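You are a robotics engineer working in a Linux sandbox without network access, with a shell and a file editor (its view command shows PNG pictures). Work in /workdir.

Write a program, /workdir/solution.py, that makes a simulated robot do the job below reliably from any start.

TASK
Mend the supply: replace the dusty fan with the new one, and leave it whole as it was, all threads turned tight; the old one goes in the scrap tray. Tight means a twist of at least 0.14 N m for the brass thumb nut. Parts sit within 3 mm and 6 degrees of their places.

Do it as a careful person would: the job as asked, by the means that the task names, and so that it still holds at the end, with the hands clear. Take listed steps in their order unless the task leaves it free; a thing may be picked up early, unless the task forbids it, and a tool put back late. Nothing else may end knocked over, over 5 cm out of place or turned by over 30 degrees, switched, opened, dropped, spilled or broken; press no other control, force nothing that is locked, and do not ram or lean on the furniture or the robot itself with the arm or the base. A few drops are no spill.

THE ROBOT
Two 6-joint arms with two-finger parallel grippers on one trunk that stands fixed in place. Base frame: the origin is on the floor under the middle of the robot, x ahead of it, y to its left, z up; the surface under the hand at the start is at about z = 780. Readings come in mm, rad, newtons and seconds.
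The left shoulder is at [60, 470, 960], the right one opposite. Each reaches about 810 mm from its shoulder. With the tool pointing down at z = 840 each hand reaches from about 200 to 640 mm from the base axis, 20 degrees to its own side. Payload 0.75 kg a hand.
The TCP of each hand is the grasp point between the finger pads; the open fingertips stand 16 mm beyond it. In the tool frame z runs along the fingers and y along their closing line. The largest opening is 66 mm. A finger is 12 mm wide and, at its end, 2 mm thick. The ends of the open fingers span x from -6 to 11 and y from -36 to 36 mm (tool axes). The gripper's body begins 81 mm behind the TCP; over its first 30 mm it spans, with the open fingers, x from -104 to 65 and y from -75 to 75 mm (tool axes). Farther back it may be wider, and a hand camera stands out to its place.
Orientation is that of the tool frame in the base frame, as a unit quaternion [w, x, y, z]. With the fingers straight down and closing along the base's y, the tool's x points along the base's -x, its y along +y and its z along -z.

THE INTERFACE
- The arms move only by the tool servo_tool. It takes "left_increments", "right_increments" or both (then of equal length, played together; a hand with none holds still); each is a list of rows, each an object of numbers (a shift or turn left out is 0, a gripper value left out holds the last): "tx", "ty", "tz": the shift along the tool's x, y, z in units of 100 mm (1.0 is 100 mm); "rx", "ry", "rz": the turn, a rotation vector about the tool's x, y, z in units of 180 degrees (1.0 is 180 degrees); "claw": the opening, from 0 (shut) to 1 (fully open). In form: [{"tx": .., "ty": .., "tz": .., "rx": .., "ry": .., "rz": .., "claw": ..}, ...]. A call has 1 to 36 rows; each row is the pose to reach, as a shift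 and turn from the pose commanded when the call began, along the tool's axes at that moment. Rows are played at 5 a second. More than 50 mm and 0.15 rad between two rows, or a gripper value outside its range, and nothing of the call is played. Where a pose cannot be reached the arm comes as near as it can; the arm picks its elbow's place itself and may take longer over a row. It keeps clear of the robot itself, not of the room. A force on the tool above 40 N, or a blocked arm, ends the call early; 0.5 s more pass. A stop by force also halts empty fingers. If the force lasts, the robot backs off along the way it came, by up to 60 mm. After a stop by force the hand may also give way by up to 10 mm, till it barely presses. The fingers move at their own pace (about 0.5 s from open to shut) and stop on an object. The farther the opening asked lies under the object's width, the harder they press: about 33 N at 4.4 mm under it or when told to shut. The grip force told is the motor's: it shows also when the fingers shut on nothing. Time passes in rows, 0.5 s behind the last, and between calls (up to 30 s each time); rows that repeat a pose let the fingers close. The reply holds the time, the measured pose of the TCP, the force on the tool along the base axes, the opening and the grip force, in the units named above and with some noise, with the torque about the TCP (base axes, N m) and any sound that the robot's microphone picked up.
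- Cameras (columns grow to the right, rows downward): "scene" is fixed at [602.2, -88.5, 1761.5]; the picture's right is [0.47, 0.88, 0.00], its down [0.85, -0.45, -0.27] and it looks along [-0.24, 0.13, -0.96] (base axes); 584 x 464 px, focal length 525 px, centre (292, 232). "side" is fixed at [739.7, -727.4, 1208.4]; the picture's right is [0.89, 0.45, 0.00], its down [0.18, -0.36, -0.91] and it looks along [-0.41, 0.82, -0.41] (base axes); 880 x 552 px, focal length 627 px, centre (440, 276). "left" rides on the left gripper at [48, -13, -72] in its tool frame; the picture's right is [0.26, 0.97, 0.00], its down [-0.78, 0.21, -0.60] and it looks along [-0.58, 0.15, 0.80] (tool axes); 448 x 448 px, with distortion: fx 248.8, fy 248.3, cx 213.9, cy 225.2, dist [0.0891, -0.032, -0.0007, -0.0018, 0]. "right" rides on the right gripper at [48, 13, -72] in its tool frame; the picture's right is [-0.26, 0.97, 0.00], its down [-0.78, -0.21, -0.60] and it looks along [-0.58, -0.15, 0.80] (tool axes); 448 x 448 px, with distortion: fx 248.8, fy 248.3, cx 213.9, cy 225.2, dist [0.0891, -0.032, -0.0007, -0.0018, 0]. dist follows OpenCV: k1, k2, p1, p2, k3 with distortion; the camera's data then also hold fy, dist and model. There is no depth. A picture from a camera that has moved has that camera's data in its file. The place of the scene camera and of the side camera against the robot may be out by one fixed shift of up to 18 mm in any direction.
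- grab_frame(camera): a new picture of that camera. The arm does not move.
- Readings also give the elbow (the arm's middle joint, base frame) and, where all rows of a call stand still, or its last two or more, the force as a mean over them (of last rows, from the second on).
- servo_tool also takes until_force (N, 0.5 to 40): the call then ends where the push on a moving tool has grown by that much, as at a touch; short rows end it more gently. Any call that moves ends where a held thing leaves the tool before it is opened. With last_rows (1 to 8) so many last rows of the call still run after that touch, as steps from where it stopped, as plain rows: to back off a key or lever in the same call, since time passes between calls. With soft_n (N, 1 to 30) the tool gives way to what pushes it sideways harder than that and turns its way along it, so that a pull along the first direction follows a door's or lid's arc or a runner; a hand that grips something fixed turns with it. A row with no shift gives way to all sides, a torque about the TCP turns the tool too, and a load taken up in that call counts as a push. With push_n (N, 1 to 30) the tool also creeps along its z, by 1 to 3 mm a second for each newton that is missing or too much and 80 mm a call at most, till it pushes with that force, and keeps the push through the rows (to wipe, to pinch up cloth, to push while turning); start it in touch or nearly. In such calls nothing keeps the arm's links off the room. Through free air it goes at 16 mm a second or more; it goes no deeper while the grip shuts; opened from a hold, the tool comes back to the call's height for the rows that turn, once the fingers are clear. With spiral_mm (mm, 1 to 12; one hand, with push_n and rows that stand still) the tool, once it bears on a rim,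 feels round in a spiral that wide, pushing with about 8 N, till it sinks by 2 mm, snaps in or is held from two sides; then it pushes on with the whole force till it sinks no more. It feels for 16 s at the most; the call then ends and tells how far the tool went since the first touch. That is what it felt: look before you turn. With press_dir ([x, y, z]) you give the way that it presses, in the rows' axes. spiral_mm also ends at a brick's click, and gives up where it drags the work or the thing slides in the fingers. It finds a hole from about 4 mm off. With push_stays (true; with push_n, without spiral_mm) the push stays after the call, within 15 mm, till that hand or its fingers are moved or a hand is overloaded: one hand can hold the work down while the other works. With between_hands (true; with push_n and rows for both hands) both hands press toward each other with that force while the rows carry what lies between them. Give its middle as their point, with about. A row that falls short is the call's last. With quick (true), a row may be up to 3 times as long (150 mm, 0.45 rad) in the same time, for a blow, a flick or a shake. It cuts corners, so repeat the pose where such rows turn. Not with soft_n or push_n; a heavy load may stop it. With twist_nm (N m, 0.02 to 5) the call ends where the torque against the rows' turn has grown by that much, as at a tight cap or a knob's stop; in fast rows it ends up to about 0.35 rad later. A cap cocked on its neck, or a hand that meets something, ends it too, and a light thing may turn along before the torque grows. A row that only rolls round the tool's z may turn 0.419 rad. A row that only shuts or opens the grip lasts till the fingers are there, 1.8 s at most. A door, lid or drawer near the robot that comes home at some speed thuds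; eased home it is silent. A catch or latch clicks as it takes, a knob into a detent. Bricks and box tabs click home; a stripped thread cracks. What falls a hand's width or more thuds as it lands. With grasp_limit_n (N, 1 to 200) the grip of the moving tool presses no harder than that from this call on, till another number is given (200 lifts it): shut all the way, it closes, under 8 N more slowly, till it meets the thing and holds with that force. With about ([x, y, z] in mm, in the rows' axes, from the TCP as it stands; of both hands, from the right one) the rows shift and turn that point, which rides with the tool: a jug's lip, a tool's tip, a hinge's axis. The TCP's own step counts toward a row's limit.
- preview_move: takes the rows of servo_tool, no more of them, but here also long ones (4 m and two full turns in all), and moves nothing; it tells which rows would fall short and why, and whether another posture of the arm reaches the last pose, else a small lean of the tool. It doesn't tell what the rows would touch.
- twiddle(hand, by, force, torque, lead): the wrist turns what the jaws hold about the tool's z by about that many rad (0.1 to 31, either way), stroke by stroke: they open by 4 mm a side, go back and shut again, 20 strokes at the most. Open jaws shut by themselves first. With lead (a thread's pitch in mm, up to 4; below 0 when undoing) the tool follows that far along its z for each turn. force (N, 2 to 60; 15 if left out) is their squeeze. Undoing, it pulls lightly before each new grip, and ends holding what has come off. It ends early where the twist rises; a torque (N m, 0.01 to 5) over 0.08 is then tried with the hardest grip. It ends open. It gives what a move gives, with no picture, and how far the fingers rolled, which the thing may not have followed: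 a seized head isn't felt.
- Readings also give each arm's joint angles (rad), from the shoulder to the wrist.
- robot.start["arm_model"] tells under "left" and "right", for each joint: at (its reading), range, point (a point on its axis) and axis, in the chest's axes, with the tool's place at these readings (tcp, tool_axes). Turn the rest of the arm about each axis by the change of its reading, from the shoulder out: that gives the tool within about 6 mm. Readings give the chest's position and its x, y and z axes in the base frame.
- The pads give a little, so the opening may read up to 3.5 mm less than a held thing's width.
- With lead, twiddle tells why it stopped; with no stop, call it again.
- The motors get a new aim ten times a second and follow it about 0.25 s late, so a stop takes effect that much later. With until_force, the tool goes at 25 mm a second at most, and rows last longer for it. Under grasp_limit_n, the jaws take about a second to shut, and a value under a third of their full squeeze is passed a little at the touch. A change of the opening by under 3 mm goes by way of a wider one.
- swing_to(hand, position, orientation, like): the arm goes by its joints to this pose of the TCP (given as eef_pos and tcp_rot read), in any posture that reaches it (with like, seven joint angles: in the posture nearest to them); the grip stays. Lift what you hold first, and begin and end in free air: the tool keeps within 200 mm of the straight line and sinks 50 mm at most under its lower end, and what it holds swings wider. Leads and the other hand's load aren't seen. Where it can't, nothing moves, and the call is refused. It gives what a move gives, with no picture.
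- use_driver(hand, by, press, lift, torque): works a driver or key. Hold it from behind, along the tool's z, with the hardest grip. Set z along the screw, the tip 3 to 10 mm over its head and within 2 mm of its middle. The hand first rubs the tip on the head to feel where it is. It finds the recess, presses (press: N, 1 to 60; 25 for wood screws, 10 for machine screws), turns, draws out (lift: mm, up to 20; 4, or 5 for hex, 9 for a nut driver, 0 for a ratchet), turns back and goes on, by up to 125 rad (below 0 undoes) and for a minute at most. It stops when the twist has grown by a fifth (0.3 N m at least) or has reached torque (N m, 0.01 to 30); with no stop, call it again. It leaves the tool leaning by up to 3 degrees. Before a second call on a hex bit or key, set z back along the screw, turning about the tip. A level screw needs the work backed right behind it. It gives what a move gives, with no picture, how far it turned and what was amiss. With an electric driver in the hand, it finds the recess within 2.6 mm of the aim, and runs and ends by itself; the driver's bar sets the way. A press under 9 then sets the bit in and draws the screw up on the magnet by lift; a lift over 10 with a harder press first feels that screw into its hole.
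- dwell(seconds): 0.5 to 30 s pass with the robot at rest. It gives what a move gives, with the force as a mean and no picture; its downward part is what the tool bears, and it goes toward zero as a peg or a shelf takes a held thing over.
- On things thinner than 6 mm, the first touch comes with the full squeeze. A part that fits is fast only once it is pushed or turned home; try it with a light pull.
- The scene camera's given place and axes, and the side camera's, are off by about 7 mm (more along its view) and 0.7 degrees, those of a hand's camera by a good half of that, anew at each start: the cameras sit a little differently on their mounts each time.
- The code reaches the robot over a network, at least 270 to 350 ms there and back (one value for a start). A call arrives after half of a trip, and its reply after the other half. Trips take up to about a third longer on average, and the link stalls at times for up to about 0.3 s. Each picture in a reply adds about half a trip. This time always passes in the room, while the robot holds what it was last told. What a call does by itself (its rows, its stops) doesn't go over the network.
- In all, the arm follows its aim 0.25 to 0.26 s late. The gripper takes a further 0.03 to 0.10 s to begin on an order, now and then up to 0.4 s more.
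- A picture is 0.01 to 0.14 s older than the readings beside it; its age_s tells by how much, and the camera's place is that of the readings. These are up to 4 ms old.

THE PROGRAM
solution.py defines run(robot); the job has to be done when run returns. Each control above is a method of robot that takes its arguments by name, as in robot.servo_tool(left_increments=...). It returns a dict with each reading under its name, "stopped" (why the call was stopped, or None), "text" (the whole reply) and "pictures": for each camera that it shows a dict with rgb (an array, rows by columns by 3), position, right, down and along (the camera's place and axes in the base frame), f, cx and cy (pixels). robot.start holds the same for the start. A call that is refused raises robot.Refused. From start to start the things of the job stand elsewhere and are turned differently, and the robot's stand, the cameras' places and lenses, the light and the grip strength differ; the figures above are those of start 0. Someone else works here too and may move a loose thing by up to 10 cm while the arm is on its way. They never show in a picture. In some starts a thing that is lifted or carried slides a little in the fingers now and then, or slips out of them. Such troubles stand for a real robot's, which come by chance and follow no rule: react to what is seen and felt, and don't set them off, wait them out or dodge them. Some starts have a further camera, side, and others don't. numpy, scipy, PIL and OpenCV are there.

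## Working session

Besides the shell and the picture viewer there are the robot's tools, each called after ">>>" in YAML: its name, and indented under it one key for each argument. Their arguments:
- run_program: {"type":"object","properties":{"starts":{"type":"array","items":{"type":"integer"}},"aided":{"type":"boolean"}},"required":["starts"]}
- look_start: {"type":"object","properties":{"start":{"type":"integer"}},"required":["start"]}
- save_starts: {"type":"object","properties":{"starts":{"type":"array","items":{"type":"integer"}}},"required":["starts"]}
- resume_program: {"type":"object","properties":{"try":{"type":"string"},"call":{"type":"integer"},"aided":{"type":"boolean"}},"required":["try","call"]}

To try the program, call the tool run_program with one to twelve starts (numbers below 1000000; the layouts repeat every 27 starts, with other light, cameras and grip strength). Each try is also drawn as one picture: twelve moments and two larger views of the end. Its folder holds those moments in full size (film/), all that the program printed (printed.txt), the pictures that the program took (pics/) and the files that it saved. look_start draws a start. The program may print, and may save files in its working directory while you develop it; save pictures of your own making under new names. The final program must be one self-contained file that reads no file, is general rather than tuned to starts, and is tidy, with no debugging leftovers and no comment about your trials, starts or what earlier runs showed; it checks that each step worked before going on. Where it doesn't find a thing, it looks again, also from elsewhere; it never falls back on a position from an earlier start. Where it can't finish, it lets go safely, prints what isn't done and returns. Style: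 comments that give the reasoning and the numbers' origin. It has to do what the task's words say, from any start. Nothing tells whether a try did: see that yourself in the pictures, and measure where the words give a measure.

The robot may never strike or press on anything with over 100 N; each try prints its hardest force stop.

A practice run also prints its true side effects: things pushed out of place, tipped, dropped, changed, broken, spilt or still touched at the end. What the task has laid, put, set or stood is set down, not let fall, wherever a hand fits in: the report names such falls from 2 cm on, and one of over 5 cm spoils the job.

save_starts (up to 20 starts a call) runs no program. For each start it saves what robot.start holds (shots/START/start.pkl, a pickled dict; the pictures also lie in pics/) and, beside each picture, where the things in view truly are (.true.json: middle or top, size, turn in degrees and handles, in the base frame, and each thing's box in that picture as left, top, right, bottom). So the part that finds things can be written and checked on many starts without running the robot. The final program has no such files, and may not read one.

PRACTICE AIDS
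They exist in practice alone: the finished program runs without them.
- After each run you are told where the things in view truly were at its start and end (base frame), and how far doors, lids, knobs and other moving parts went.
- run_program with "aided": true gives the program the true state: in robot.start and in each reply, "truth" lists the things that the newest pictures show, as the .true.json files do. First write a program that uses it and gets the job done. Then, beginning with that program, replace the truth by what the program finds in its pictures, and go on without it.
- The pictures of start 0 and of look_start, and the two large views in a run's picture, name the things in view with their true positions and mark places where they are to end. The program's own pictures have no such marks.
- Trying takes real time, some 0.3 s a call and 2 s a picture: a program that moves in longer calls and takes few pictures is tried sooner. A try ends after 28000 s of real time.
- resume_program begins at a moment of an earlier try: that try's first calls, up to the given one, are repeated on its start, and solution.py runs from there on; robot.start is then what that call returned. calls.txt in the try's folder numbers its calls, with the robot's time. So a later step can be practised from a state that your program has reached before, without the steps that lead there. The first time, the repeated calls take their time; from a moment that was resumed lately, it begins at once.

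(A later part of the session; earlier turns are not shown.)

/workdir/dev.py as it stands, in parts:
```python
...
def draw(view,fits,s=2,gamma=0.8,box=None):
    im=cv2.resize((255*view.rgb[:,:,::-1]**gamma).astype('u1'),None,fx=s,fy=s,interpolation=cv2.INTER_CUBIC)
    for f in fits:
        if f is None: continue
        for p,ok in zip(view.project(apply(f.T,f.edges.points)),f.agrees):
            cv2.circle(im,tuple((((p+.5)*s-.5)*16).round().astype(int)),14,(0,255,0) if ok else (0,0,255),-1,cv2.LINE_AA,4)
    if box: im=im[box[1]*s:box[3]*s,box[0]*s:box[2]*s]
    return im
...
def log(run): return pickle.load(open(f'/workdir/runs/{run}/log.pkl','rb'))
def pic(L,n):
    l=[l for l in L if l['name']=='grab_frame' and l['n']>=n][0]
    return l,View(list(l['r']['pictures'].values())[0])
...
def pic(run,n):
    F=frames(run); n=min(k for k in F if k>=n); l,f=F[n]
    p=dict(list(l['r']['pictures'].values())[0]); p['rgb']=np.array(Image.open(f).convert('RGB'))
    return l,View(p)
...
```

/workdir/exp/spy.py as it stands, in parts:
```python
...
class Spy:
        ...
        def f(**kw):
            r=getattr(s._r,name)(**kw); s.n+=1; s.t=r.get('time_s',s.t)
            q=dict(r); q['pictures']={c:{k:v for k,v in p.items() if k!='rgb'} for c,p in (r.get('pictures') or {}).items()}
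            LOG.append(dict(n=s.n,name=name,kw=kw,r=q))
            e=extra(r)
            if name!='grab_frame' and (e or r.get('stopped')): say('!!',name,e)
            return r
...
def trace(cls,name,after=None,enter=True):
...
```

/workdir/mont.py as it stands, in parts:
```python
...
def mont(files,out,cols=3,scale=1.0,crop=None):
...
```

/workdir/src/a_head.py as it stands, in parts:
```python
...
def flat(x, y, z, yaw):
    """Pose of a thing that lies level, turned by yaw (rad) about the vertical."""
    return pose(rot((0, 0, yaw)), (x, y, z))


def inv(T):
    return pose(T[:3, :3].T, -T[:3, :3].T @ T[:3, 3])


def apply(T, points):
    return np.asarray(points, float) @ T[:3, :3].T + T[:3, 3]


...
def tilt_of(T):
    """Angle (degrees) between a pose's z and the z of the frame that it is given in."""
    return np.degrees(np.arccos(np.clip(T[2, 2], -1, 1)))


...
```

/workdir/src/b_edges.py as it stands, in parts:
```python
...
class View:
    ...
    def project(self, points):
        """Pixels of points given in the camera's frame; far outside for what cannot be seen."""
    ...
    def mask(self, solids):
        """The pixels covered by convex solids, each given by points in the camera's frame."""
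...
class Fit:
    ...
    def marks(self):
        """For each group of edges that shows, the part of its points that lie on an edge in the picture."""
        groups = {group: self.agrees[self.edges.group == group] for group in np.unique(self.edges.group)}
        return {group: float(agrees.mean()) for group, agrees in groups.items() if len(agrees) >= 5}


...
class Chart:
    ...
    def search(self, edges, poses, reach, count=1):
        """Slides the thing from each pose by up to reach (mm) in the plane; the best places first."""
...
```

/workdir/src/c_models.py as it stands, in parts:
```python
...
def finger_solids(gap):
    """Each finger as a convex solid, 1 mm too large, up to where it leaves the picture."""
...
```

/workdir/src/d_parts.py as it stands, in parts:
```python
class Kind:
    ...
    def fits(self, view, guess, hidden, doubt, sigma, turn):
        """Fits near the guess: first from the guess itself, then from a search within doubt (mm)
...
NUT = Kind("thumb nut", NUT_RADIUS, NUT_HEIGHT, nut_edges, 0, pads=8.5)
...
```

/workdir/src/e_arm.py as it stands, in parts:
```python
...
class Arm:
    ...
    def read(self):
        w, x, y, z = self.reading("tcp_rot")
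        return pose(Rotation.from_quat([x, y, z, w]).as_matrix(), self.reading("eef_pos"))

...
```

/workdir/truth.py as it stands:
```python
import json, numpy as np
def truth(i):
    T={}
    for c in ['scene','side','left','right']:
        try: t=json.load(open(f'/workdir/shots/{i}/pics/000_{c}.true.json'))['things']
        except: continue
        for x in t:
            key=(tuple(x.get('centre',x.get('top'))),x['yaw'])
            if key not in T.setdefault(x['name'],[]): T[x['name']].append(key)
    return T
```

>>> run_program:
  starts: [104,105,106,107,108,109,110,111,112,113,114,115]
  aided: true

```text
start 104: the program ran to its end; ended at 997 s after 568 calls; force stops 0; side effects: none; picture: runs/019_start104/film.png
truly, at the start (base frame, mm): power supply middle [406.0, -12.0, 822.0], turned -156.0 degrees; new fan middle [374.0, 299.0, 790.0], turned 115.0 degrees; fan guard middle [383.0, -22.0, 853.0], turned -156.0 degrees; brass thumb nut middle [394.0, 4.0, 864.0], turned -156.0 degrees; brass thumb nut middle [373.0, -48.0, 864.0], turned -156.0 degrees; dusty fan middle [383.0, -22.0, 840.0], turned -156.0 degrees; scrap top [436.0, -190.0, 784.0], turned -123.0 degrees; scrap tray middle [436.0, -190.0, 794.0], turned -123.0 degrees
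truly, at the end (base frame, mm): power supply middle [387.0, -31.0, 822.0], turned -153.0 degrees; new fan middle [366.0, -43.0, 840.0], turned -153.0 degrees; fan guard middle [365.0, -43.0, 853.0], turned -153.0 degrees; brass thumb nut middle [374.0, -16.0, 864.0], turned -118.0 degrees; brass thumb nut middle [357.0, -70.0, 864.0], turned 63.0 degrees; dusty fan middle [436.0, -191.0, 794.0], turned 57.0 degrees; scrap top [436.0, -190.0, 784.0], turned -123.0 degrees; scrap tray middle [436.0, -190.0, 794.0], turned -123.0 degrees
The supply is mended.

start 105: the program ran to its end; ended at 1042 s after 544 calls; force stops 0; side effects: none; picture: runs/019_start105/film.png
truly, at the start (base frame, mm): power supply middle [459.0, -188.0, 822.0], turned -110.0 degrees; new fan middle [563.0, 1.0, 790.0], turned -47.0 degrees; fan guard middle [451.0, -211.0, 853.0], turned -110.0 degrees; brass thumb nut middle [439.0, -186.0, 864.0], turned -110.0 degrees; brass thumb nut middle [463.0, -237.0, 864.0], turned -110.0 degrees; dusty fan middle [451.0, -211.0, 840.0], turned -110.0 degrees; scrap top [616.0, -222.0, 784.0], turned 77.0 degrees; scrap tray middle [616.0, -222.0, 794.0], turned 77.0 degrees
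truly, at the end (base frame, mm): power supply middle [457.0, -188.0, 822.0], turned -109.0 degrees; new fan middle [449.0, -211.0, 840.0], turned -109.0 degrees; fan guard middle [450.0, -212.0, 853.0], turned -109.0 degrees; brass thumb nut middle [437.0, -186.0, 864.0], turned 16.0 degrees; brass thumb nut middle [461.0, -237.0, 864.0], turned 110.0 degrees; dusty fan middle [617.0, -218.0, 794.0], turned 77.0 degrees; scrap top [616.0, -222.0, 784.0], turned 77.0 degrees; scrap tray middle [616.0, -222.0, 794.0], turned 77.0 degrees
truly, parts that move: test key slides from 0 (shut) to 2 (open) mm: -0 at the start, -0 to -0 on the way, -0 at the end
The supply is mended.

start 106: the program ran to its end; ended at 1156 s after 609 calls; force stops 0; side effects: none; picture: runs/019_start106/film.png
truly, at the start (base frame, mm): power supply middle [484.0, 90.0, 822.0], turned -149.0 degrees; new fan middle [622.0, 175.0, 790.0], turned -87.0 degrees; fan guard middle [463.0, 77.0, 853.0], turned -149.0 degrees; brass thumb nut middle [470.0, 105.0, 864.0], turned -149.0 degrees; brass thumb nut middle [456.0, 50.0, 864.0], turned -149.0 degrees; dusty fan middle [463.0, 77.0, 840.0], turned -149.0 degrees; scrap top [357.0, -90.0, 784.0], turned 76.0 degrees; scrap tray middle [357.0, -90.0, 794.0], turned 76.0 degrees
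truly, at the end (base frame, mm): power supply middle [475.0, 96.0, 822.0], turned -155.0 degrees; new fan middle [452.0, 86.0, 840.0], turned -154.0 degrees; fan guard middle [453.0, 86.0, 853.0], turned -154.0 degrees; brass thumb nut middle [462.0, 112.0, 864.0], turned -8.0 degrees; brass thumb nut middle [443.0, 59.0, 864.0], turned 65.0 degrees; dusty fan middle [354.0, -99.0, 794.0], turned 76.0 degrees; scrap top [357.0, -90.0, 784.0], turned 76.0 degrees; scrap tray middle [357.0, -90.0, 794.0], turned 76.0 degrees
Trouble at 'put on the near nut': the thumb nut is not to be seen.
The supply is mended.

start 107: the program ran to its end; ended at 1007 s after 574 calls; force stops 0; side effects: none; picture: runs/019_start107/film.png
truly, at the start (base frame, mm): power supply middle [448.0, 96.0, 822.0], turned -106.0 degrees; new fan middle [463.0, 232.0, 790.0], turned 49.0 degrees; fan guard middle [441.0, 72.0, 853.0], turned -106.0 degrees; brass thumb nut middle [427.0, 97.0, 864.0], turned -106.0 degrees; brass thumb nut middle [454.0, 48.0, 864.0], turned -106.0 degrees; dusty fan middle [441.0, 72.0, 840.0], turned -106.0 degrees; scrap top [482.0, -126.0, 784.0], turned -120.0 degrees; scrap tray middle [482.0, -126.0, 794.0], turned -120.0 degrees
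truly, at the end (base frame, mm): power supply middle [435.0, 99.0, 822.0], turned -114.0 degrees; new fan middle [425.0, 76.0, 840.0], turned -113.0 degrees; fan guard middle [425.0, 76.0, 853.0], turned -114.0 degrees; brass thumb nut middle [414.0, 102.0, 864.0], turned 95.0 degrees; brass thumb nut middle [435.0, 49.0, 864.0], turned 3.0 degrees; dusty fan middle [481.0, -128.0, 794.0], turned 150.0 degrees; scrap top [482.0, -126.0, 784.0], turned -120.0 degrees; scrap tray middle [482.0, -126.0, 794.0], turned -120.0 degrees
truly, parts that move: node 4 power button slides from 0 (shut) to 1 (open) mm: -0 at the start, -0 to -0 on the way, -0 at the end
Trouble at 'put on the far nut': the thumb nut is not to be seen.
The supply is mended.

start 108: the program ran to its end; ended at 1106 s after 602 calls; force stops 0; side effects: none; picture: runs/019_start108/film.png
truly, at the start (base frame, mm): power supply middle [368.0, -54.0, 822.0], turned -134.0 degrees; new fan middle [567.0, 233.0, 790.0], turned -159.0 degrees; fan guard middle [351.0, -72.0, 853.0], turned -134.0 degrees; brass thumb nut middle [350.0, -43.0, 864.0], turned -134.0 degrees; brass thumb nut middle [351.0, -100.0, 864.0], turned -134.0 degrees; dusty fan middle [351.0, -72.0, 840.0], turned -134.0 degrees; scrap top [492.0, -252.0, 784.0], turned -71.0 degrees; scrap tray middle [492.0, -252.0, 794.0], turned -71.0 degrees
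truly, at the end (base frame, mm): power supply middle [363.0, -55.0, 822.0], turned -132.0 degrees; new fan middle [346.0, -73.0, 840.0], turned -132.0 degrees; fan guard middle [346.0, -74.0, 853.0], turned -132.0 degrees; brass thumb nut middle [344.0, -46.0, 864.0], turned -119.0 degrees; brass thumb nut middle [347.0, -102.0, 864.0], turned 88.0 degrees; dusty fan middle [491.0, -253.0, 794.0], turned 110.0 degrees; scrap top [492.0, -252.0, 784.0], turned -71.0 degrees; scrap tray middle [492.0, -252.0, 794.0], turned -71.0 degrees
truly, parts that move: test key slides from 0 (shut) to 2 (open) mm: -0 at the start, -0 to -0 on the way, -0 at the end
Trouble at 'take off the guard': the guard slipped out of the right hand.
Trouble at 'mount the new fan': the new fan is not to be seen.
The supply is mended.

start 109: the program ran to its end; ended at 1133 s after 642 calls; force stops 0; side effects: none; picture: runs/019_start109/film.png
truly, at the start (base frame, mm): power supply middle [464.0, -31.0, 822.0], turned -135.0 degrees; new fan middle [420.0, 131.0, 790.0], turned 144.0 degrees; fan guard middle [446.0, -49.0, 853.0], turned -135.0 degrees; brass thumb nut middle [446.0, -20.0, 864.0], turned -135.0 degrees; brass thumb nut middle [446.0, -77.0, 864.0], turned -135.0 degrees; dusty fan middle [446.0, -49.0, 840.0], turned -135.0 degrees; scrap top [369.0, -222.0, 784.0], turned -57.0 degrees; scrap tray middle [369.0, -222.0, 794.0], turned -57.0 degrees
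truly, at the end (base frame, mm): power supply middle [441.0, -48.0, 822.0], turned -130.0 degrees; new fan middle [426.0, -67.0, 840.0], turned -130.0 degrees; fan guard middle [425.0, -68.0, 853.0], turned -130.0 degrees; brass thumb nut middle [422.0, -39.0, 864.0], turned 78.0 degrees; brass thumb nut middle [427.0, -95.0, 864.0], turned 81.0 degrees; dusty fan middle [367.0, -224.0, 794.0], turned -147.0 degrees; scrap top [370.0, -222.0, 784.0], turned -57.0 degrees; scrap tray middle [370.0, -222.0, 794.0], turned -57.0 degrees
truly, parts that move: test key slides from 0 (shut) to 2 (open) mm: -0 at the start, -0 to -0 on the way, -0 at the end
Trouble at 'mount the new fan': the right hand does not settle in its place.
The supply is mended.

start 110: the program ran to its end; ended at 1047 s after 560 calls; force stops 0; side effects: none; picture: runs/019_start110/film.png
truly, at the start (base frame, mm): power supply middle [441.0, 145.0, 822.0], turned -108.0 degrees; new fan middle [601.0, 99.0, 790.0], turned 79.0 degrees; fan guard middle [433.0, 121.0, 853.0], turned -108.0 degrees; brass thumb nut middle [420.0, 146.0, 864.0], turned -108.0 degrees; brass thumb nut middle [446.0, 96.0, 864.0], turned -108.0 degrees; dusty fan middle [433.0, 121.0, 840.0], turned -108.0 degrees; scrap top [513.0, -25.0, 784.0], turned -89.0 degrees; scrap tray middle [513.0, -25.0, 794.0], turned -89.0 degrees
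truly, at the end (base frame, mm): power supply middle [437.0, 144.0, 822.0], turned -110.0 degrees; new fan middle [429.0, 121.0, 840.0], turned -110.0 degrees; fan guard middle [429.0, 120.0, 853.0], turned -110.0 degrees; brass thumb nut middle [417.0, 146.0, 864.0], turned 100.0 degrees; brass thumb nut middle [441.0, 95.0, 864.0], turned -3.0 degrees; dusty fan middle [507.0, -24.0, 794.0], turned 158.0 degrees; scrap top [513.0, -25.0, 784.0], turned -89.0 degrees
The supply is mended.

start 111: the program ran to its end; ended at 1174 s after 634 calls; force stops 0; side effects: none; picture: runs/019_start111/film.png
truly, at the start (base frame, mm): power supply middle [493.0, 83.0, 822.0], turned -131.0 degrees; new fan middle [662.0, 143.0, 790.0], turned -126.0 degrees; fan guard middle [476.0, 64.0, 853.0], turned -131.0 degrees; brass thumb nut middle [475.0, 92.0, 864.0], turned -131.0 degrees; brass thumb nut middle [478.0, 36.0, 864.0], turned -131.0 degrees; dusty fan middle [476.0, 64.0, 840.0], turned -131.0 degrees; scrap top [549.0, -157.0, 784.0], turned -115.0 degrees; scrap tray middle [549.0, -157.0, 794.0], turned -115.0 degrees
truly, at the end (base frame, mm): power supply middle [479.0, 84.0, 822.0], turned -132.0 degrees; new fan middle [461.0, 65.0, 840.0], turned -132.0 degrees; fan guard middle [461.0, 65.0, 853.0], turned -132.0 degrees; brass thumb nut middle [460.0, 94.0, 864.0], turned -5.0 degrees; brass thumb nut middle [463.0, 37.0, 864.0], turned -99.0 degrees; dusty fan middle [541.0, -155.0, 794.0], turned 66.0 degrees; scrap top [549.0, -157.0, 784.0], turned -115.0 degrees; scrap tray middle [549.0, -157.0, 794.0], turned -115.0 degrees
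truly, parts that move: test key slides from 0 (shut) to 2 (open) mm: -0 at the start, -0 to -0 on the way, -0 at the end
Trouble at 'put on the near nut': the thumb nut is not to be seen.
The supply is mended.

start 112: the program ran to its end; ended at 1094 s after 615 calls; force stops 0; side effects: none; picture: runs/019_start112/film.png
truly, at the start (base frame, mm): power supply middle [392.0, -16.0, 822.0], turned -114.0 degrees; new fan middle [614.0, 200.0, 790.0], turned -148.0 degrees; fan guard middle [382.0, -38.0, 853.0], turned -114.0 degrees; brass thumb nut middle [372.0, -12.0, 864.0], turned -114.0 degrees; brass thumb nut middle [391.0, -65.0, 864.0], turned -114.0 degrees; dusty fan middle [382.0, -38.0, 840.0], turned -114.0 degrees; scrap top [569.0, -55.0, 784.0], turned 150.0 degrees; scrap tray middle [569.0, -55.0, 794.0], turned 150.0 degrees
truly, at the end (base frame, mm): power supply middle [384.0, -23.0, 822.0], turned -113.0 degrees; new fan middle [375.0, -46.0, 840.0], turned -113.0 degrees; fan guard middle [375.0, -47.0, 853.0], turned -113.0 degrees; brass thumb nut middle [364.0, -20.0, 864.0], turned -76.0 degrees; brass thumb nut middle [385.0, -73.0, 864.0], turned 173.0 degrees; dusty fan middle [566.0, -50.0, 794.0], turned -29.0 degrees; scrap top [570.0, -55.0, 784.0], turned 150.0 degrees
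truly, parts that move: test key slides from 0 (shut) to 2 (open) mm: -0 at the start, -0 to -0 on the way, -0 at the end
The supply is mended.

start 113: the program ran to its end; ended at 1071 s after 595 calls; force stops 0; side effects: none; picture: runs/019_start113/film.png
truly, at the start (base frame, mm): power supply middle [460.0, -15.0, 822.0], turned -110.0 degrees; new fan middle [452.0, 153.0, 790.0], turned 128.0 degrees; fan guard middle [452.0, -39.0, 853.0], turned -110.0 degrees; brass thumb nut middle [440.0, -13.0, 864.0], turned -110.0 degrees; brass thumb nut middle [464.0, -64.0, 864.0], turned -110.0 degrees; dusty fan middle [452.0, -39.0, 840.0], turned -110.0 degrees; scrap top [488.0, -216.0, 784.0], turned -107.0 degrees; scrap tray middle [488.0, -216.0, 794.0], turned -107.0 degrees
truly, at the end (base frame, mm): power supply middle [449.0, -27.0, 822.0], turned -109.0 degrees; new fan middle [440.0, -51.0, 840.0], turned -109.0 degrees; fan guard middle [441.0, -51.0, 853.0], turned -109.0 degrees; brass thumb nut middle [428.0, -25.0, 864.0], turned -84.0 degrees; brass thumb nut middle [453.0, -76.0, 864.0], turned 112.0 degrees; dusty fan middle [487.0, -217.0, 794.0], turned 73.0 degrees; scrap top [488.0, -216.0, 784.0], turned -107.0 degrees; scrap tray middle [488.0, -216.0, 794.0], turned -107.0 degrees
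truly, parts that move: test key slides from 0 (shut) to 2 (open) mm: -0 at the start, -0 to -0 on the way, -0 at the end
The supply is mended.

start 114: the program ran to its end; ended at 1136 s after 633 calls; force stops 0; side effects: none; picture: runs/019_start114/film.png
truly, at the start (base frame, mm): power supply middle [383.0, 95.0, 822.0], turned -71.0 degrees; new fan middle [511.0, 208.0, 790.0], turned -1.0 degrees; fan guard middle [391.0, 71.0, 853.0], turned -71.0 degrees; brass thumb nut middle [366.0, 83.0, 864.0], turned -71.0 degrees; brass thumb nut middle [417.0, 59.0, 864.0], turned -71.0 degrees; dusty fan middle [391.0, 71.0, 840.0], turned -71.0 degrees; scrap top [541.0, -140.0, 784.0], turned 26.0 degrees; scrap tray middle [541.0, -140.0, 794.0], turned 26.0 degrees
truly, at the end (base frame, mm): power supply middle [373.0, 96.0, 822.0], turned -78.0 degrees; new fan middle [378.0, 71.0, 840.0], turned -78.0 degrees; fan guard middle [378.0, 71.0, 853.0], turned -78.0 degrees; brass thumb nut middle [354.0, 87.0, 864.0], turned 91.0 degrees; brass thumb nut middle [402.0, 56.0, 864.0], turned 54.0 degrees; dusty fan middle [536.0, -146.0, 794.0], turned 115.0 degrees; scrap top [541.0, -140.0, 784.0], turned 26.0 degrees; scrap tray middle [541.0, -140.0, 794.0], turned 26.0 degrees
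truly, parts that move: node 4 power button slides from 0 (shut) to 1 (open) mm: -0 at the start, -0 to -0 on the way, -0 at the end; test key slides from 0 (shut) to 2 (open) mm: -0 at the start, -0 to -0 on the way, -0 at the end
The supply is mended.

start 115: the program ran to its end; ended at 1162 s after 599 calls; force stops 0; side effects: none; picture: runs/019_start115/film.png
truly, at the start (base frame, mm): power supply middle [433.0, 80.0, 822.0], turned -95.0 degrees; new fan middle [541.0, 27.0, 790.0], turned 2.0 degrees; fan guard middle [431.0, 55.0, 853.0], turned -95.0 degrees; brass thumb nut middle [413.0, 77.0, 864.0], turned -95.0 degrees; brass thumb nut middle [449.0, 33.0, 864.0], turned -95.0 degrees; dusty fan middle [431.0, 55.0, 840.0], turned -95.0 degrees; scrap top [515.0, -147.0, 784.0], turned -107.0 degrees; scrap tray middle [515.0, -147.0, 794.0], turned -107.0 degrees
truly, at the end (base frame, mm): power supply middle [414.0, 80.0, 822.0], turned -94.0 degrees; new fan middle [412.0, 56.0, 840.0], turned -94.0 degrees; fan guard middle [412.0, 55.0, 853.0], turned -94.0 degrees; brass thumb nut middle [394.0, 77.0, 864.0], turned 112.0 degrees; brass thumb nut middle [431.0, 34.0, 864.0], turned 113.0 degrees; dusty fan middle [516.0, -148.0, 794.0], turned 72.0 degrees; scrap top [515.0, -147.0, 784.0], turned -107.0 degrees; scrap tray middle [515.0, -147.0, 794.0], turned -107.0 degrees
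truly, parts that move: test key slides from 0 (shut) to 2 (open) mm: -0 at the start, -0 to -0 on the way, -0 at the end
Trouble at 'scrap the old fan': the dusty fan is not to be seen.
The supply is mended.
```

```bash
cd /workdir; for s in $(seq 104 115); do grep -h POST runs/019_start$s/trace.txt | sed 's/np.float64//g; s/[()]//g' | cut -c14-220; done
```

```text
POST 0 free 0.03 [0.012, 0.07, -116.0, 0.04, 0.06, -116.0, 0.065, 0.05, -116.0, 0.091, 0.04, -116.0, 0.11, 0.12, -117.0, 0.141, 0.09, -117.0, 0.159, 0.08, -117.0, 0.187, 0.1, -118.0]
POST 1 free 0.01 [0.002, 0.12, 66.0, 0.026, 0.14, 66.0, 0.056, 0.08, 66.0, 0.077, 0.14, 66.0, 0.101, 0.08, 65.0, 0.122, 0.22, 65.0, 0.154, 0.14, 64.0, 0.169, 0.19, 63.0]
POST 0 free 0.03 [0.007, 0.1, 22.0, 0.031, 0.18, 21.0, 0.058, 0.16, 20.0, 0.077, 0.26, 19.0, 0.101, 0.22, 19.0, 0.117, 0.26, 18.0, 0.148, 0.28, 17.0, 0.171, 0.29, 16.0]
POST 1 free -0.02 [0.003, 0.18, 112.0, 0.023, 0.3, 110.0]
POST 0 free 0.0 [0.005, 0.16, -6.0, 0.033, 0.18, -7.0, 0.059, 0.1, -7.0, 0.086, 0.13, -7.0, 0.115, 0.09, -7.0, 0.136, 0.09, -8.0, 0.159, 0.16, -8.0, 0.185, 0.08, -8.0]
POST 1 free 0.0 [-0.0, 0.11, 71.0, 0.024, 0.19, 70.0, 0.044, 0.19, 69.0, 0.072, 0.19, 68.0, 0.098, 0.16, 67.0, 0.126, 0.16, 67.0, 0.154, 0.17, 66.0, 0.176, 0.17, 65.0]
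POST 0 free 0.01 [0.009, 0.08, 100.0, 0.033, 0.16, 99.0, 0.061, 0.18, 98.0, 0.08, 0.2, 98.0, 0.106, 0.19, 97.0, 0.131, 0.18, 96.0, 0.159, 0.18, 95.0, 0.185, 0.18, 95.0]
POST 1 free 0.0 [0.003, 0.17, 8.0, 0.026, 0.25, 7.0, 0.052, 0.26, 6.0, 0.082, 0.2, 6.0, 0.101, 0.16, 5.0, 0.127, 0.18, 4.0, 0.157, 0.18, 4.0, 0.182, 0.08, 3.0]
POST 0 free 0.07 [0.01, 0.11, -112.0, 0.033, 0.1, -113.0, 0.054, 0.2, -114.0, 0.082, 0.14, -115.0, 0.108, 0.15, -116.0, 0.134, 0.17, -116.0, 0.152, 0.16, -117.0, 0.183, 0.15, -118.0]
POST 1 free -0.01 [0.007, 0.17, 96.0, 0.026, 0.28, 95.0, 0.051, 0.25, 94.0, 0.079, 0.25, 93.0, 0.103, 0.24, 92.0, 0.126, 0.28, 91.0, 0.147, 0.26, 90.0, 0.171, 0.3, 89.0]
POST 0 free 0.04 [0.002, 0.13, 81.0, 0.03, 0.15, 80.0, 0.049, 0.11, 80.0, 0.08, 0.15, 79.0, 0.11, 0.05, 79.0, 0.133, 0.09, 79.0, 0.157, 0.08, 78.0, 0.178, 0.08, 78.0]
POST 1 free -0.04 [0.014, 0.11, 83.0, 0.033, 0.16, 83.0, 0.07, 0.12, 83.0, 0.087, 0.19, 83.0, 0.11, 0.21, 83.0, 0.133, 0.25, 82.0, 0.154, 0.3, 81.0]
POST 0 free 0.02 [-0.0, 0.18, 106.0, 0.017, 0.22, 105.0, 0.047, 0.17, 104.0, 0.066, 0.21, 103.0, 0.096, 0.17, 102.0, 0.12, 0.13, 102.0, 0.154, 0.13, 101.0, 0.175, 0.15, 100.0]
POST 1 free 0.01 [0.005, 0.18, 2.0, 0.03, 0.17, 2.0, 0.051, 0.2, 1.0, 0.075, 0.24, 0.0, 0.096, 0.24, -1.0, 0.124, 0.22, -1.0, 0.145, 0.23, -2.0, 0.173, 0.23, -3.0]
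POST 0 free 0.04 [0.002, 0.11, 4.0, 0.024, 0.22, 2.0, 0.049, 0.2, 1.0, 0.072, 0.23, 0.0, 0.094, 0.23, -2.0, 0.117, 0.23, -3.0, 0.14, 0.25, -4.0, 0.169, 0.24, -5.0]
POST 0 free 0.0 [0.005, 0.18, -70.0, 0.026, 0.25, -71.0, 0.047, 0.25, -72.0, 0.072, 0.24, -73.0, 0.096, 0.26, -74.0, 0.126, 0.24, -75.0, 0.147, 0.23, -75.0, 0.173, 0.23, -76.0]
POST 1 free 0.0 [0.005, 0.11, 175.0, 0.038, 0.12, 175.0, 0.061, 0.1, 175.0, 0.084, 0.11, 174.0, 0.108, 0.14, 174.0, 0.134, 0.19, 174.0, 0.154, 0.18, 174.0, 0.18, 0.12, 174.0]
POST 1 free 0.03 [0.016, 0.06, 115.0, 0.044, 0.01, 115.0, 0.065, 0.07, 115.0, 0.084, 0.11, 115.0, 0.108, 0.12, 114.0, 0.129, 0.14, 114.0, 0.157, 0.17, 113.0, 0.178, 0.16, 112.0]
POST 0 free 0.0 [-0.0, 0.14, 96.0, 0.021, 0.22, 95.0, 0.044, 0.19, 94.0, 0.07, 0.16, 93.0, 0.101, 0.19, 93.0, 0.124, 0.14, 92.0, 0.152, 0.19, 92.0, 0.176, 0.18, 91.0]
POST 1 free 0.02 [0.003, 0.18, 59.0, 0.021, 0.23, 58.0, 0.045, 0.24, 57.0, 0.072, 0.23, 56.0, 0.096, 0.3, 54.0]
POST 0 free 0.0 [0.002, 0.19, 120.0, 0.024, 0.25, 118.0, 0.049, 0.25, 117.0, 0.073, 0.28, 116.0, 0.094, 0.22, 115.0, 0.117, 0.25, 113.0, 0.141, 0.32, 112.0]
```

View /workdir/runs/019_start109/film.png

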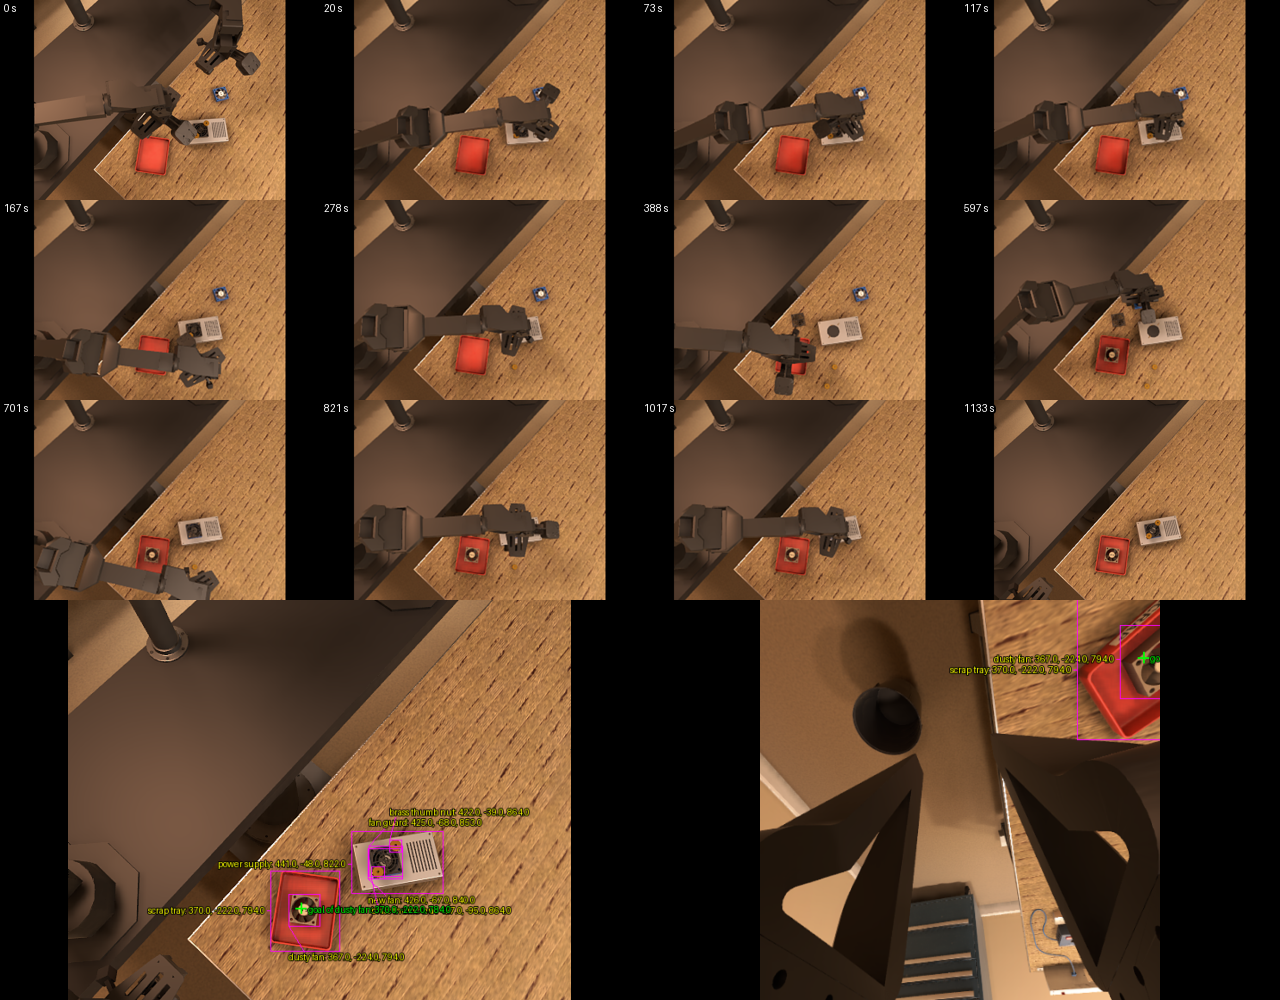

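```bash
cd /workdir && cat > t74.py <<'E'
from dev import *
import re
for s in range(104,116):
    run=f'019_start{s}'; L=log(run); lines=open(f'runs/{run}/trace.txt').read().split('\n')
    def state(l):
        T=l['r'].get('truth',[]); S=[t['yaw'] for t in T if t['name']=='power supply' and 'yaw' in t]; F=[t['yaw'] for t in T if t['name']=='fan guard']
        return (S or F or [None])[0],[t['yaw'] for t in T if 'nut' in t['name']]
    print('==',s)
    for ln in lines:
        if 'twist' in ln and '0.05, 0.22' in ln:
            n=int(ln.split()[0]); l=[l for l in L if l['n']==n][0]; side='left' if 'left_increments' in l['kw'] else 'right'
            before=[l for l in L if l['n']<n and l['name']=='grab_frame'][-1]; after=[l for l in L if l['n']>n and l['name']=='grab_frame'][0]
            b=[l for l in L if l['n']==n-1][0]
            print('  twist',re.search(r'(True|False) roll \S+ gap \S+',ln).group(0),'Mz',b['r'][side+'_ft_torque'][2],'->',l['r'][side+'_ft_torque'][2],'grip',l['r'][side+'_grip_force'],state(before),state(after))
        if 'POST' in ln:
            n=int(ln.split()[0]); k=ln.count('(np.float64'); G=[l for l in L if l['n']<=n and l['name']=='grab_frame'][-k:]
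            print('  post',ln.split()[3],state(G[0]),state(G[-1]))
E
python3 t74.py
```

```text
== 104
  twist True roll 0.21 gap 18.3 Mz -0.08 -> -0.04 grip 33.5 (-153.0, [-103.0, -13.0]) (-153.0, [-116.0, -13.0])
  twist True roll 0.18 gap 18.4 Mz -0.01 -> -0.12 grip 32.9 (-153.0, [-116.0, 79.0]) (-152.0, [-116.0, 66.0])
  post 0 (-153.0, [-116.0, 66.0]) (-153.0, [-118.0, 66.0])
  post 1 (-153.0, [-118.0, 66.0]) (-153.0, [-118.0, 63.0])
== 105
  twist True roll 0.07 gap 18.5 Mz -0.04 -> -0.1 grip 33.2 (-109.0, [35.0, 26.0]) (-109.0, [22.0, 26.0])
  twist True roll 0.44 gap 18.5 Mz -0.06 -> -0.07 grip 32.8 (-109.0, [22.0, 120.0]) (-109.0, [22.0, 112.0])
  post 0 (-109.0, [22.0, 112.0]) (-109.0, [16.0, 112.0])
  post 1 (-109.0, [16.0, 112.0]) (-109.0, [16.0, 110.0])
== 106
  twist True roll 0.31 gap 18.4 Mz -0.08 -> -0.08 grip 33.3 (-155.0, [-14.0, 87.0]) (-155.0, [-14.0, 72.0])
  twist True roll 0.21 gap 18.4 Mz 0.02 -> -0.05 grip 33.0 (-155.0, [0.0, 72.0]) (-155.0, [-6.0, 72.0])
  post 0 (-155.0, [-6.0, 72.0]) (-155.0, [-8.0, 72.0])
  post 1 (-155.0, [-8.0, 71.0]) (-155.0, [-8.0, 65.0])
== 107
  twist True roll 0.35 gap 18.6 Mz -0.02 -> -0.07 grip 33.3 (-114.0, [24.0, 21.0]) (-114.0, [24.0, 8.0])
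  twist True roll 0.33 gap 18.4 Mz 0.0 -> -0.11 grip 33.3 (-114.0, [112.0, 8.0]) (-114.0, [101.0, 8.0])
  post 0 (-114.0, [100.0, 8.0]) (-114.0, [95.0, 8.0])
  post 1 (-114.0, [95.0, 8.0]) (-114.0, [95.0, 3.0])
== 108
  twist True roll 0.06 gap 18.6 Mz -0.05 -> -0.03 grip 33.2 (-132.0, [-104.0, 3.0]) (-132.0, [-112.0, 3.0])
  twist True roll 0.15 gap 18.6 Mz -0.08 -> -0.11 grip 32.5 (-132.0, [-112.0, 107.0]) (-132.0, [-112.0, 97.0])
  post 0 (-132.0, [-112.0, 97.0]) (-132.0, [-118.0, 97.0])
  post 1 (-132.0, [-119.0, 96.0]) (-132.0, [-119.0, 89.0])
== 109
  twist True roll 0.26 gap 18.5 Mz -0.04 -> -0.15 grip 32.8 (-130.0, [91.0, -1.0]) (-129.0, [82.0, -1.0])
  twist True roll 0.14 gap 18.2 Mz -0.01 -> -0.21 grip 33.5 (-130.0, [81.0, 89.0]) (-130.0, [81.0, 83.0])
  post 0 (-130.0, [81.0, 83.0]) (-130.0, [78.0, 83.0])
  post 1 (-130.0, [78.0, 83.0]) (-130.0, [78.0, 81.0])
== 110
  twist True roll 0.61 gap 18.6 Mz -0.05 -> -0.11 grip 33.2 (-110.0, [17.0, 18.0]) (-110.0, [17.0, 2.0])
  twist True roll 0.43 gap 18.6 Mz -0.02 -> -0.08 grip 32.5 (-110.0, [121.0, 2.0]) (-110.0, [106.0, 2.0])
  post 0 (-110.0, [106.0, 2.0]) (-110.0, [100.0, 2.0])
  post 1 (-110.0, [100.0, 2.0]) (-110.0, [100.0, -3.0])
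== 111
  twist True roll 0.25 gap 18.4 Mz -0.05 -> -0.12 grip 33.2 (-142.0, [-74.0, -107.0]) (-143.0, [-74.0, -109.0])
  twist True roll 0.11 gap 18.4 Mz 0.0 -> -0.15 grip 33.4 (-142.0, [1.0, -109.0]) (-142.0, [-6.0, -109.0])
  post 0 (-132.0, [4.0, -99.0]) (-132.0, [-5.0, -99.0])
== 112
  twist True roll 0.36 gap 18.5 Mz -0.01 -> -0.08 grip 32.7 (-113.0, [-55.0, 115.0]) (-113.0, [-69.0, 116.0])
  twist True roll 0.24 gap 18.5 Mz -0.01 -> -0.07 grip 33.0 (-113.0, [-69.0, -170.0]) (-113.0, [-69.0, 175.0])
  post 0 (-113.0, [-70.0, 175.0]) (-113.0, [-76.0, 175.0])
  post 1 (-113.0, [-76.0, 175.0]) (-113.0, [-76.0, 174.0])
== 113
  twist True roll 0.59 gap 18.5 Mz 0.01 -> -0.12 grip 32.9 (-110.0, [-70.0, 23.0]) (-110.0, [-85.0, 23.0])
  twist True roll 0.17 gap 18.5 Mz -0.01 -> -0.22 grip 33.0 (-110.0, [-85.0, 120.0]) (-110.0, [-85.0, 114.0])
  post 1 (-109.0, [-84.0, 115.0]) (-109.0, [-84.0, 112.0])
== 114
  twist True roll -0.04 gap 18.4 Mz -0.06 -> -0.11 grip 32.9 (-78.0, [-38.0, 67.0]) (-78.0, [-38.0, 60.0])
  twist True roll -0.28 gap 18.4 Mz -0.03 -> -0.14 grip 33.0 (-78.0, [98.0, 60.0]) (-78.0, [100.0, 60.0])
  twist True roll -0.21 gap 18.4 Mz -0.06 -> -0.15 grip 33.0 (-78.0, [91.0, 60.0]) (-78.0, [96.0, 60.0])
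  post 0 (-78.0, [96.0, 60.0]) (-78.0, [91.0, 60.0])
  post 1 (-78.0, [91.0, 59.0]) (-78.0, [91.0, 54.0])
== 115
  twist True roll 0.25 gap 18.6 Mz -0.03 -> -0.16 grip 32.8 (-106.0, [36.0, 113.0]) (-106.0, [36.0, 102.0])
  twist True roll 0.13 gap 18.4 Mz -0.04 -> -0.14 grip 33.3 (-106.0, [117.0, 102.0]) (-106.0, [108.0, 102.0])
  post 0 (-94.0, [120.0, 113.0]) (-94.0, [112.0, 113.0])
```

```bash
cd /workdir && for s in 106 107 111 108 115; do echo == $s; grep -n -B7 -m1 -E "xx (fetch|set_down).*not to be seen" runs/019_start$s/trace.txt | cut -d- -f2- | cut -c1-190; done
```

```text
== 106
 315  581.5          move l [460.  72. 920.] miss [ 1.6  0.3  2.7 -0.3 -0.1  0.1] slack 22 lead [-39 -10]
 316  584.2          move l [443. 211. 920.] miss [ 2.7 -0.2  3.5 -0.4 -0.7  0.3] slack 120 lead [-34  -6]
 317  585.9          move l [443. 211. 914.] miss [ 0.4 -1.2  2.  -0.  -0.3 -0.2] slack 122 lead [-33  -4]
 318  585.9          part thumb nut 0.98 at [444.8 211.5 780. ] 117 tcp [ -1.3   1.8 135.5] err [ 0.9 -1.9  1.1] [('b nut', [444.0, 215.0, 787.0], -75.0, 0), ('b nut', [384.0, 166.0, 787.0],
 319  588.1        move l [445. 211. 920.] miss [ 1.1 -0.4  2.5 -0.2 -0.1  0.2] slack 118 lead [-36  -7]
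 320  590.6        move l [445. 211. 864.] miss [ 1.8 -0.5  2.3 -0.2 -0.2  0.2] slack 133 lead [-34  -4]
 321  590.6        xx see_part the thumb nut is not to be seen
467: 321  590.6        xx fetch the thumb nut is not to be seen
== 107
 379  681.1        close_in  L   
 380  683.9          move l [317. 138. 826.] miss [-1.  -2.3  0.4  0.  -0.1 -0.3] slack 179 lead [-32  -4]
 381  683.9          part thumb nut 0.93 at [316.2 136.4 780. ] 69 tcp [-1.4  0.1 46.1] err [-2.2  1.6  0. ] [('b nut', [417.0, 102.0, 864.0], 27.0, 0), ('b nut', [317.0, 139.0, 787.0], -92.
 382  686.7          move l [317. 137. 802.] miss [ 0.6  0.4 -0.3 -0.1  0.  -0.2] slack 184 lead [-32  -4]
 383  686.7          xx see_part the thumb nut is not to be seen
 383  686.7          xx align the thumb nut is not to be seen
 383  686.7          xx close_in the thumb nut is not to be seen
534: 383  686.7        xx fetch the thumb nut is not to be seen
== 111
 364  687.4        move l [449. 240. 920.] miss [ 0.2 -0.1  0.8  0.  -0.  -0.1] slack 133 lead [-35  -4]
 365  689.8        move l [449. 240. 864.] miss [ 0.4 -1.1 -0.4  0.1  0.1 -0.2] slack 148 lead [-37  -6]
 366  689.8        part thumb nut 0.96 at [448.1 242.3 780. ] 119 tcp [-3.7  0.8 83.1] err [-0.7  2.1  2.1] [('b nut', [449.0, 245.0, 787.0], -63.0, 0), ('b nut', [390.0, 197.0, 787.0], -76.
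 366  689.8        close_in  L   
 367  692.9          move l [449. 241. 826.] miss [ 0.9 -0.8  0.6  0.1 -0.2 -0.1] slack 156 lead [-36  -5]
 368  692.9          xx see_part the thumb nut is not to be seen
 368  692.9          xx close_in the thumb nut is not to be seen
510: 368  692.9        xx fetch the thumb nut is not to be seen
== 108
 209  438.7        move r [297.  16. 865.] miss [-0.4  1.8  4.1  0.4 -0.2 -0.1] slack 61 lead [-40  -9]
 210  438.7        label [0.94 0.03 0.39 0.03]
 210  438.7        part new fan 0.95 at [294.8  20.4 780. ] -157 tcp [-0.3  3.4 89.9] err [-4.4 -1.5  0.1] [('w fan', [294.0, 24.0, 790.0], -159.0, 0)]
 210  438.7        close_in  R   
 211  441.9          move r [294.  21. 828.] miss [ 0.1  1.   1.3  0.  -0.1  0.3] slack 56 lead [-40  -8]
 212  441.9          xx see_part the new fan is not to be seen
 212  441.9          xx close_in the new fan is not to be seen
291: 212  441.9        xx fetch the new fan is not to be seen
== 115
 180  363.0      move r [304. -35. 920.] miss [ 1.2 -0.4  1.1  0.3 -0.2 -0.1] slack 96 lead [-35  -6]
 181  365.3      move r [304. -35. 865.] miss [-0.8 -1.8  1.1 -0.1  0.1 -0.1] slack 111 lead [-35  -5]
 182  365.3      part dusty fan 0.92 at [298.1 -30.2 780. ] -93 tcp [ 6.3  4.9 85.4] err [0.2 2.4 2.2] [('y fan', [301.0, -38.0, 790.0], -99.0, 0)]
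 182  365.3      close_in  R   
 183  368.8        move r [298. -29. 828.] miss [-0.   1.7  1.   0.2 -0.5  0.3] slack 108 lead [-34  -5]
 184  368.8        xx see_part the dusty fan is not to be seen
 184  368.8        xx close_in the dusty fan is not to be seen
243: 184  368.8      xx fetch the dusty fan is not to be seen
```

```bash
cd /workdir && python3 - <<'E'
from dev import *
for s,n,name in ((106,321,'nut'),(107,383,'nut'),(111,368,'nut'),(108,212,'new fan'),(115,184,'dusty')):
    L=log(f'019_start{s}'); G=[l for l in L if l['name']=='grab_frame']; i=[l['n'] for l in G].index(n)
    print(s,[[(t['centre'],t['yaw']) for t in l['r']['truth'] if name in t['name'] and 'centre' in t] for l in G[i-1:i+2]])
E
grep -n -B22 -m1 "xx align" runs/019_start109/trace.txt | cut -d- -f2- | cut -c1-170;  grep -n -B8 -A14 -m1 "slipped" runs/019_start108/trace.txt | cut -d- -f2- | cut -c1-200
```

```text
106 [[([444.0, 215.0, 787.0], -75.0), ([384.0, 166.0, 787.0], -76.0)], [([444.0, 215.0, 787.0], -75.0), ([384.0, 166.0, 787.0], -76.0)], [([444.0, 215.0, 787.0], -75.0), ([384.0, 166.0, 787.0], -76.0)]]
107 [[([417.0, 102.0, 864.0], 27.0), ([317.0, 139.0, 787.0], -92.0)], [([417.0, 102.0, 864.0], 27.0), ([381.0, 205.0, 787.0], -79.0)], [([417.0, 102.0, 864.0], 27.0), ([381.0, 205.0, 787.0], -79.0)]]
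111 [[([449.0, 245.0, 787.0], -63.0), ([390.0, 197.0, 787.0], -76.0)], [([381.0, 266.0, 787.0], -42.0), ([390.0, 197.0, 787.0], -76.0)], [([381.0, 266.0, 787.0], -42.0), ([390.0, 197.0, 787.0], -76.0)]]
108 [[([294.0, 24.0, 790.0], -159.0)], [([343.0, 91.0, 790.0], -154.0)], [([343.0, 91.0, 790.0], -154.0)]]
115 [[([301.0, -38.0, 790.0], -99.0)], [([350.0, -105.0, 790.0], -113.0)], [([350.0, -105.0, 790.0], -113.0)]]
 290  534.1      on lid [25.33  0.59 39.22] rot [-0.2  0.  -0.1] [('w fan', [429.0, -65.0, 879.0], -131.0, 0)]
 291  536.4      correct [ 0.1  1.  -1.2 -0.2 -0.1  0.1]
 292  536.4      lid 0.99 tcp [24.4 -1.2 62.4] tilt 0.8 at [443. -41.] -131 err [-2.  -1.2  2.6]
 292  536.4      held 0.97 1 [ 1.5  0.1 21.6] axis [-0.4 -0.3] gap 48.7
 292  536.4      on lid [24.34  0.04 40.8 ] rot [-0.3  0.1 -0. ] [('w fan', [429.0, -64.0, 880.0], -131.0, 1)]
 293  538.5      correct [-0.   0.  -2.8 -0.3 -0.1  0. ]
 294  538.5      lid 1.00 tcp [23.8 -1.9 62.2] tilt 0.9 at [443. -41.] -131 err [-2.1 -1.2  2.6]
 294  538.5      held 0.98 1 [ 1.6  0.1 21.5] axis [-0.5 -0.3] gap 48.7
 294  538.5      on lid [23.71 -0.55 40.67] rot [-0.1  0.3  0.1] [('w fan', [429.0, -63.0, 880.0], -131.0, 1)]
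 295  540.6      correct [ 0.  -0.8 -2.7 -0.3  0.1 -0.1]
 296  540.6      lid 0.99 tcp [25.8 -0.6 61.8] tilt 0.8 at [443. -40.] -131 err [-1.9 -1.1  2.6]
 296  540.6      held 0.97 1 [ 1.5  0.1 21.6] axis [-0.4 -0.3] gap 48.7
 296  540.6      on lid [25.86  0.69 40.17] rot [-0.3 -0.2 -0.2] [('w fan', [429.0, -65.0, 880.0], -131.0, 0)]
 297  542.8      correct [ 0.5  1.6 -2.2 -0.1 -0.4  0.2]
 298  542.8      lid 0.98 tcp [24.  -4.1 58.8] tilt 0.7 at [443. -41.] -131 err [-2.2 -1.3  2.6]
 298  542.8      held 0.98 1 [ 1.5  0.1 21.6] axis [-0.4 -0.3] gap 48.7
 298  542.8      on lid [23.91 -2.83 37.21] rot [-0.1  0.1  0.2] [('w fan', [427.0, -61.0, 877.0], -131.0, 1)]
 299  545.1      correct [ 1.6 -2.5  0.8 -0.2 -0.1 -0.2]
 300  545.1      lid 0.99 tcp [24.2  1.2 58.8] tilt 0.8 at [444. -41.] -131 err [-2.2 -1.2  2.6]
 300  545.1      held 0.97 1 [ 1.5  0.1 21.6] axis [-0.4 -0.3] gap 48.7
 300  545.1      on lid [24.13  2.5  37.18] rot [-0.3  0.  -0.4] [('w fan', [431.0, -65.0, 877.0], -131.0, 1)]
 301  547.2      correct [-2.3  1.2  0.8 -0.2 -0.2  0.4]
412: 301  547.2      xx align the right hand does not settle in its place
 122  273.0      lid 0.98 tcp [24.6 -0.7 58.7] tilt 0.6 at [367. -56.] -132 err [-2.8 -1.2 -0.5]
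 122  273.0      held 0.93 1 [ 1.2  0.  17.3] axis [0.1 0.1] gap 48.6
 122  273.0      on lid [24.78  0.48 41.37] rot [-0.1 -0.5  0.2] [('guard', [350.0, -72.0, 874.0], -133.0, 0)]
 122  273.0  lay_aside  R R 
 122  273.0    set_down  R [ 476.1 -113.2  780. ] 66.0
 123  275.6      move r [350. -74. 920.] miss [-0.3 -0.8 -1.8 -0.1  0.3 -0.3] slack 86 lead [-33  -6]
 124  278.1      move r [ 475. -112.  920.] miss [ 2.7 -1.6 -0.1 -0.1 -0.  -0.2] slack 31 lead [-33  -6]
 125  280.5      !! servo_tool ['stopped in row 8 (right hand): the held thing left the tool; the commanded pose is now the measured one']
163: 125  280.5      xx move the guard slipped out of the right hand
 125  280.5      xx set_down the guard slipped out of the right hand
 125  280.5    xx lay_aside the guard slipped out of the right hand
 125  280.5  clear_hands 
 125  280.5    put_away  R
 126  281.9      xx put_away the guard slipped out of the right hand
 127  283.8    recover  R guard [ 475.8 -113.   825.5]
 127  283.8      find  R guard [ 475.8 -113.   930. ]
 128  286.6        move r [ 474. -112.  920.] miss [ 1.4  1.1  1.6  0.2 -0.2 -0.1] slack 30 lead [-15  11]
 130  289.3        move r [ 476. -113.  930.] miss [-0.9  0.3 -3.4 -0.2  0.   0.1] slack 31 lead [-36  -9]
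 131  289.3        part guard 0.91 at [ 476.4 -112.8  780. ] -132 tcp [  0.9  -1.2 146.2] err [-3.2 -1.  -0.8] [('guard', [477.0, -111.0, 783.0], -133.0, 0)]
 131  289.3  visit_supply  R 66.0
 132  292.3    move r [358. -65. 922.] miss [-1.7  1.8  1.3  0.3  0.2  0.2] slack 73 lead [-35  -8]
 133  292.3    lid 0.98 tcp [10.4 -3.1 93.1] tilt 0.7 at [366. -57.] -132 err [-3.4 -1.2  0. ]
 133  292.3  scrap_old_fan 
```

```bash
cd /workdir && python3 - <<'E'
from dev import *
run='019_start106'; l,v=pic(run,321); l0,v0=pic(run,318); f=l0['fits'][0]; mount=f['mount']
T=inv(v.given)@flat(445,212,780,0); hid=v.mask([apply(mount,s) for s in finger_solids(66)])
F=list(NUT.fits(v,T,hid,20,(30,30,4,2,2,0.01),15))
for g in F: print(round(g.score,2),{str(k):round(x,2) for k,x in g.marks().items()},(v.given@g.T)[:3,3].round(1),round(tilt_of(v.given@g.T),1))
c=v.project(F[1].T[:3,3]).astype(int); box=(c[0]-50,c[1]-60,c[0]+50,c[1]+40)
mont.mont([draw(v,[],s=1),draw(v,[],s=4,box=box),draw(v,[F[1]],s=4,box=box)],'v/m.png',3,1)
E
```

```text
0.69 {'holes': 1.0, 'outline': 0.58} [444.1 212.  775.8] 0.8
0.95 {'holes': 1.0, 'outline': 0.94} [442.9 213.2 780.1] 0.1
0.7 {'holes': 1.0, 'outline': 0.6} [445.5 210.7 771.6] 1.5
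0.7 {'holes': 1.0, 'outline': 0.6} [444.2 212.  775.7] 0.8
0.34 {'holes': 0.25, 'outline': 0.61} [447.1 192.2 777.8] 0.3
0.32 {'holes': 0.25, 'outline': 0.53} [446.4 193.5 780.9] 0.5
```

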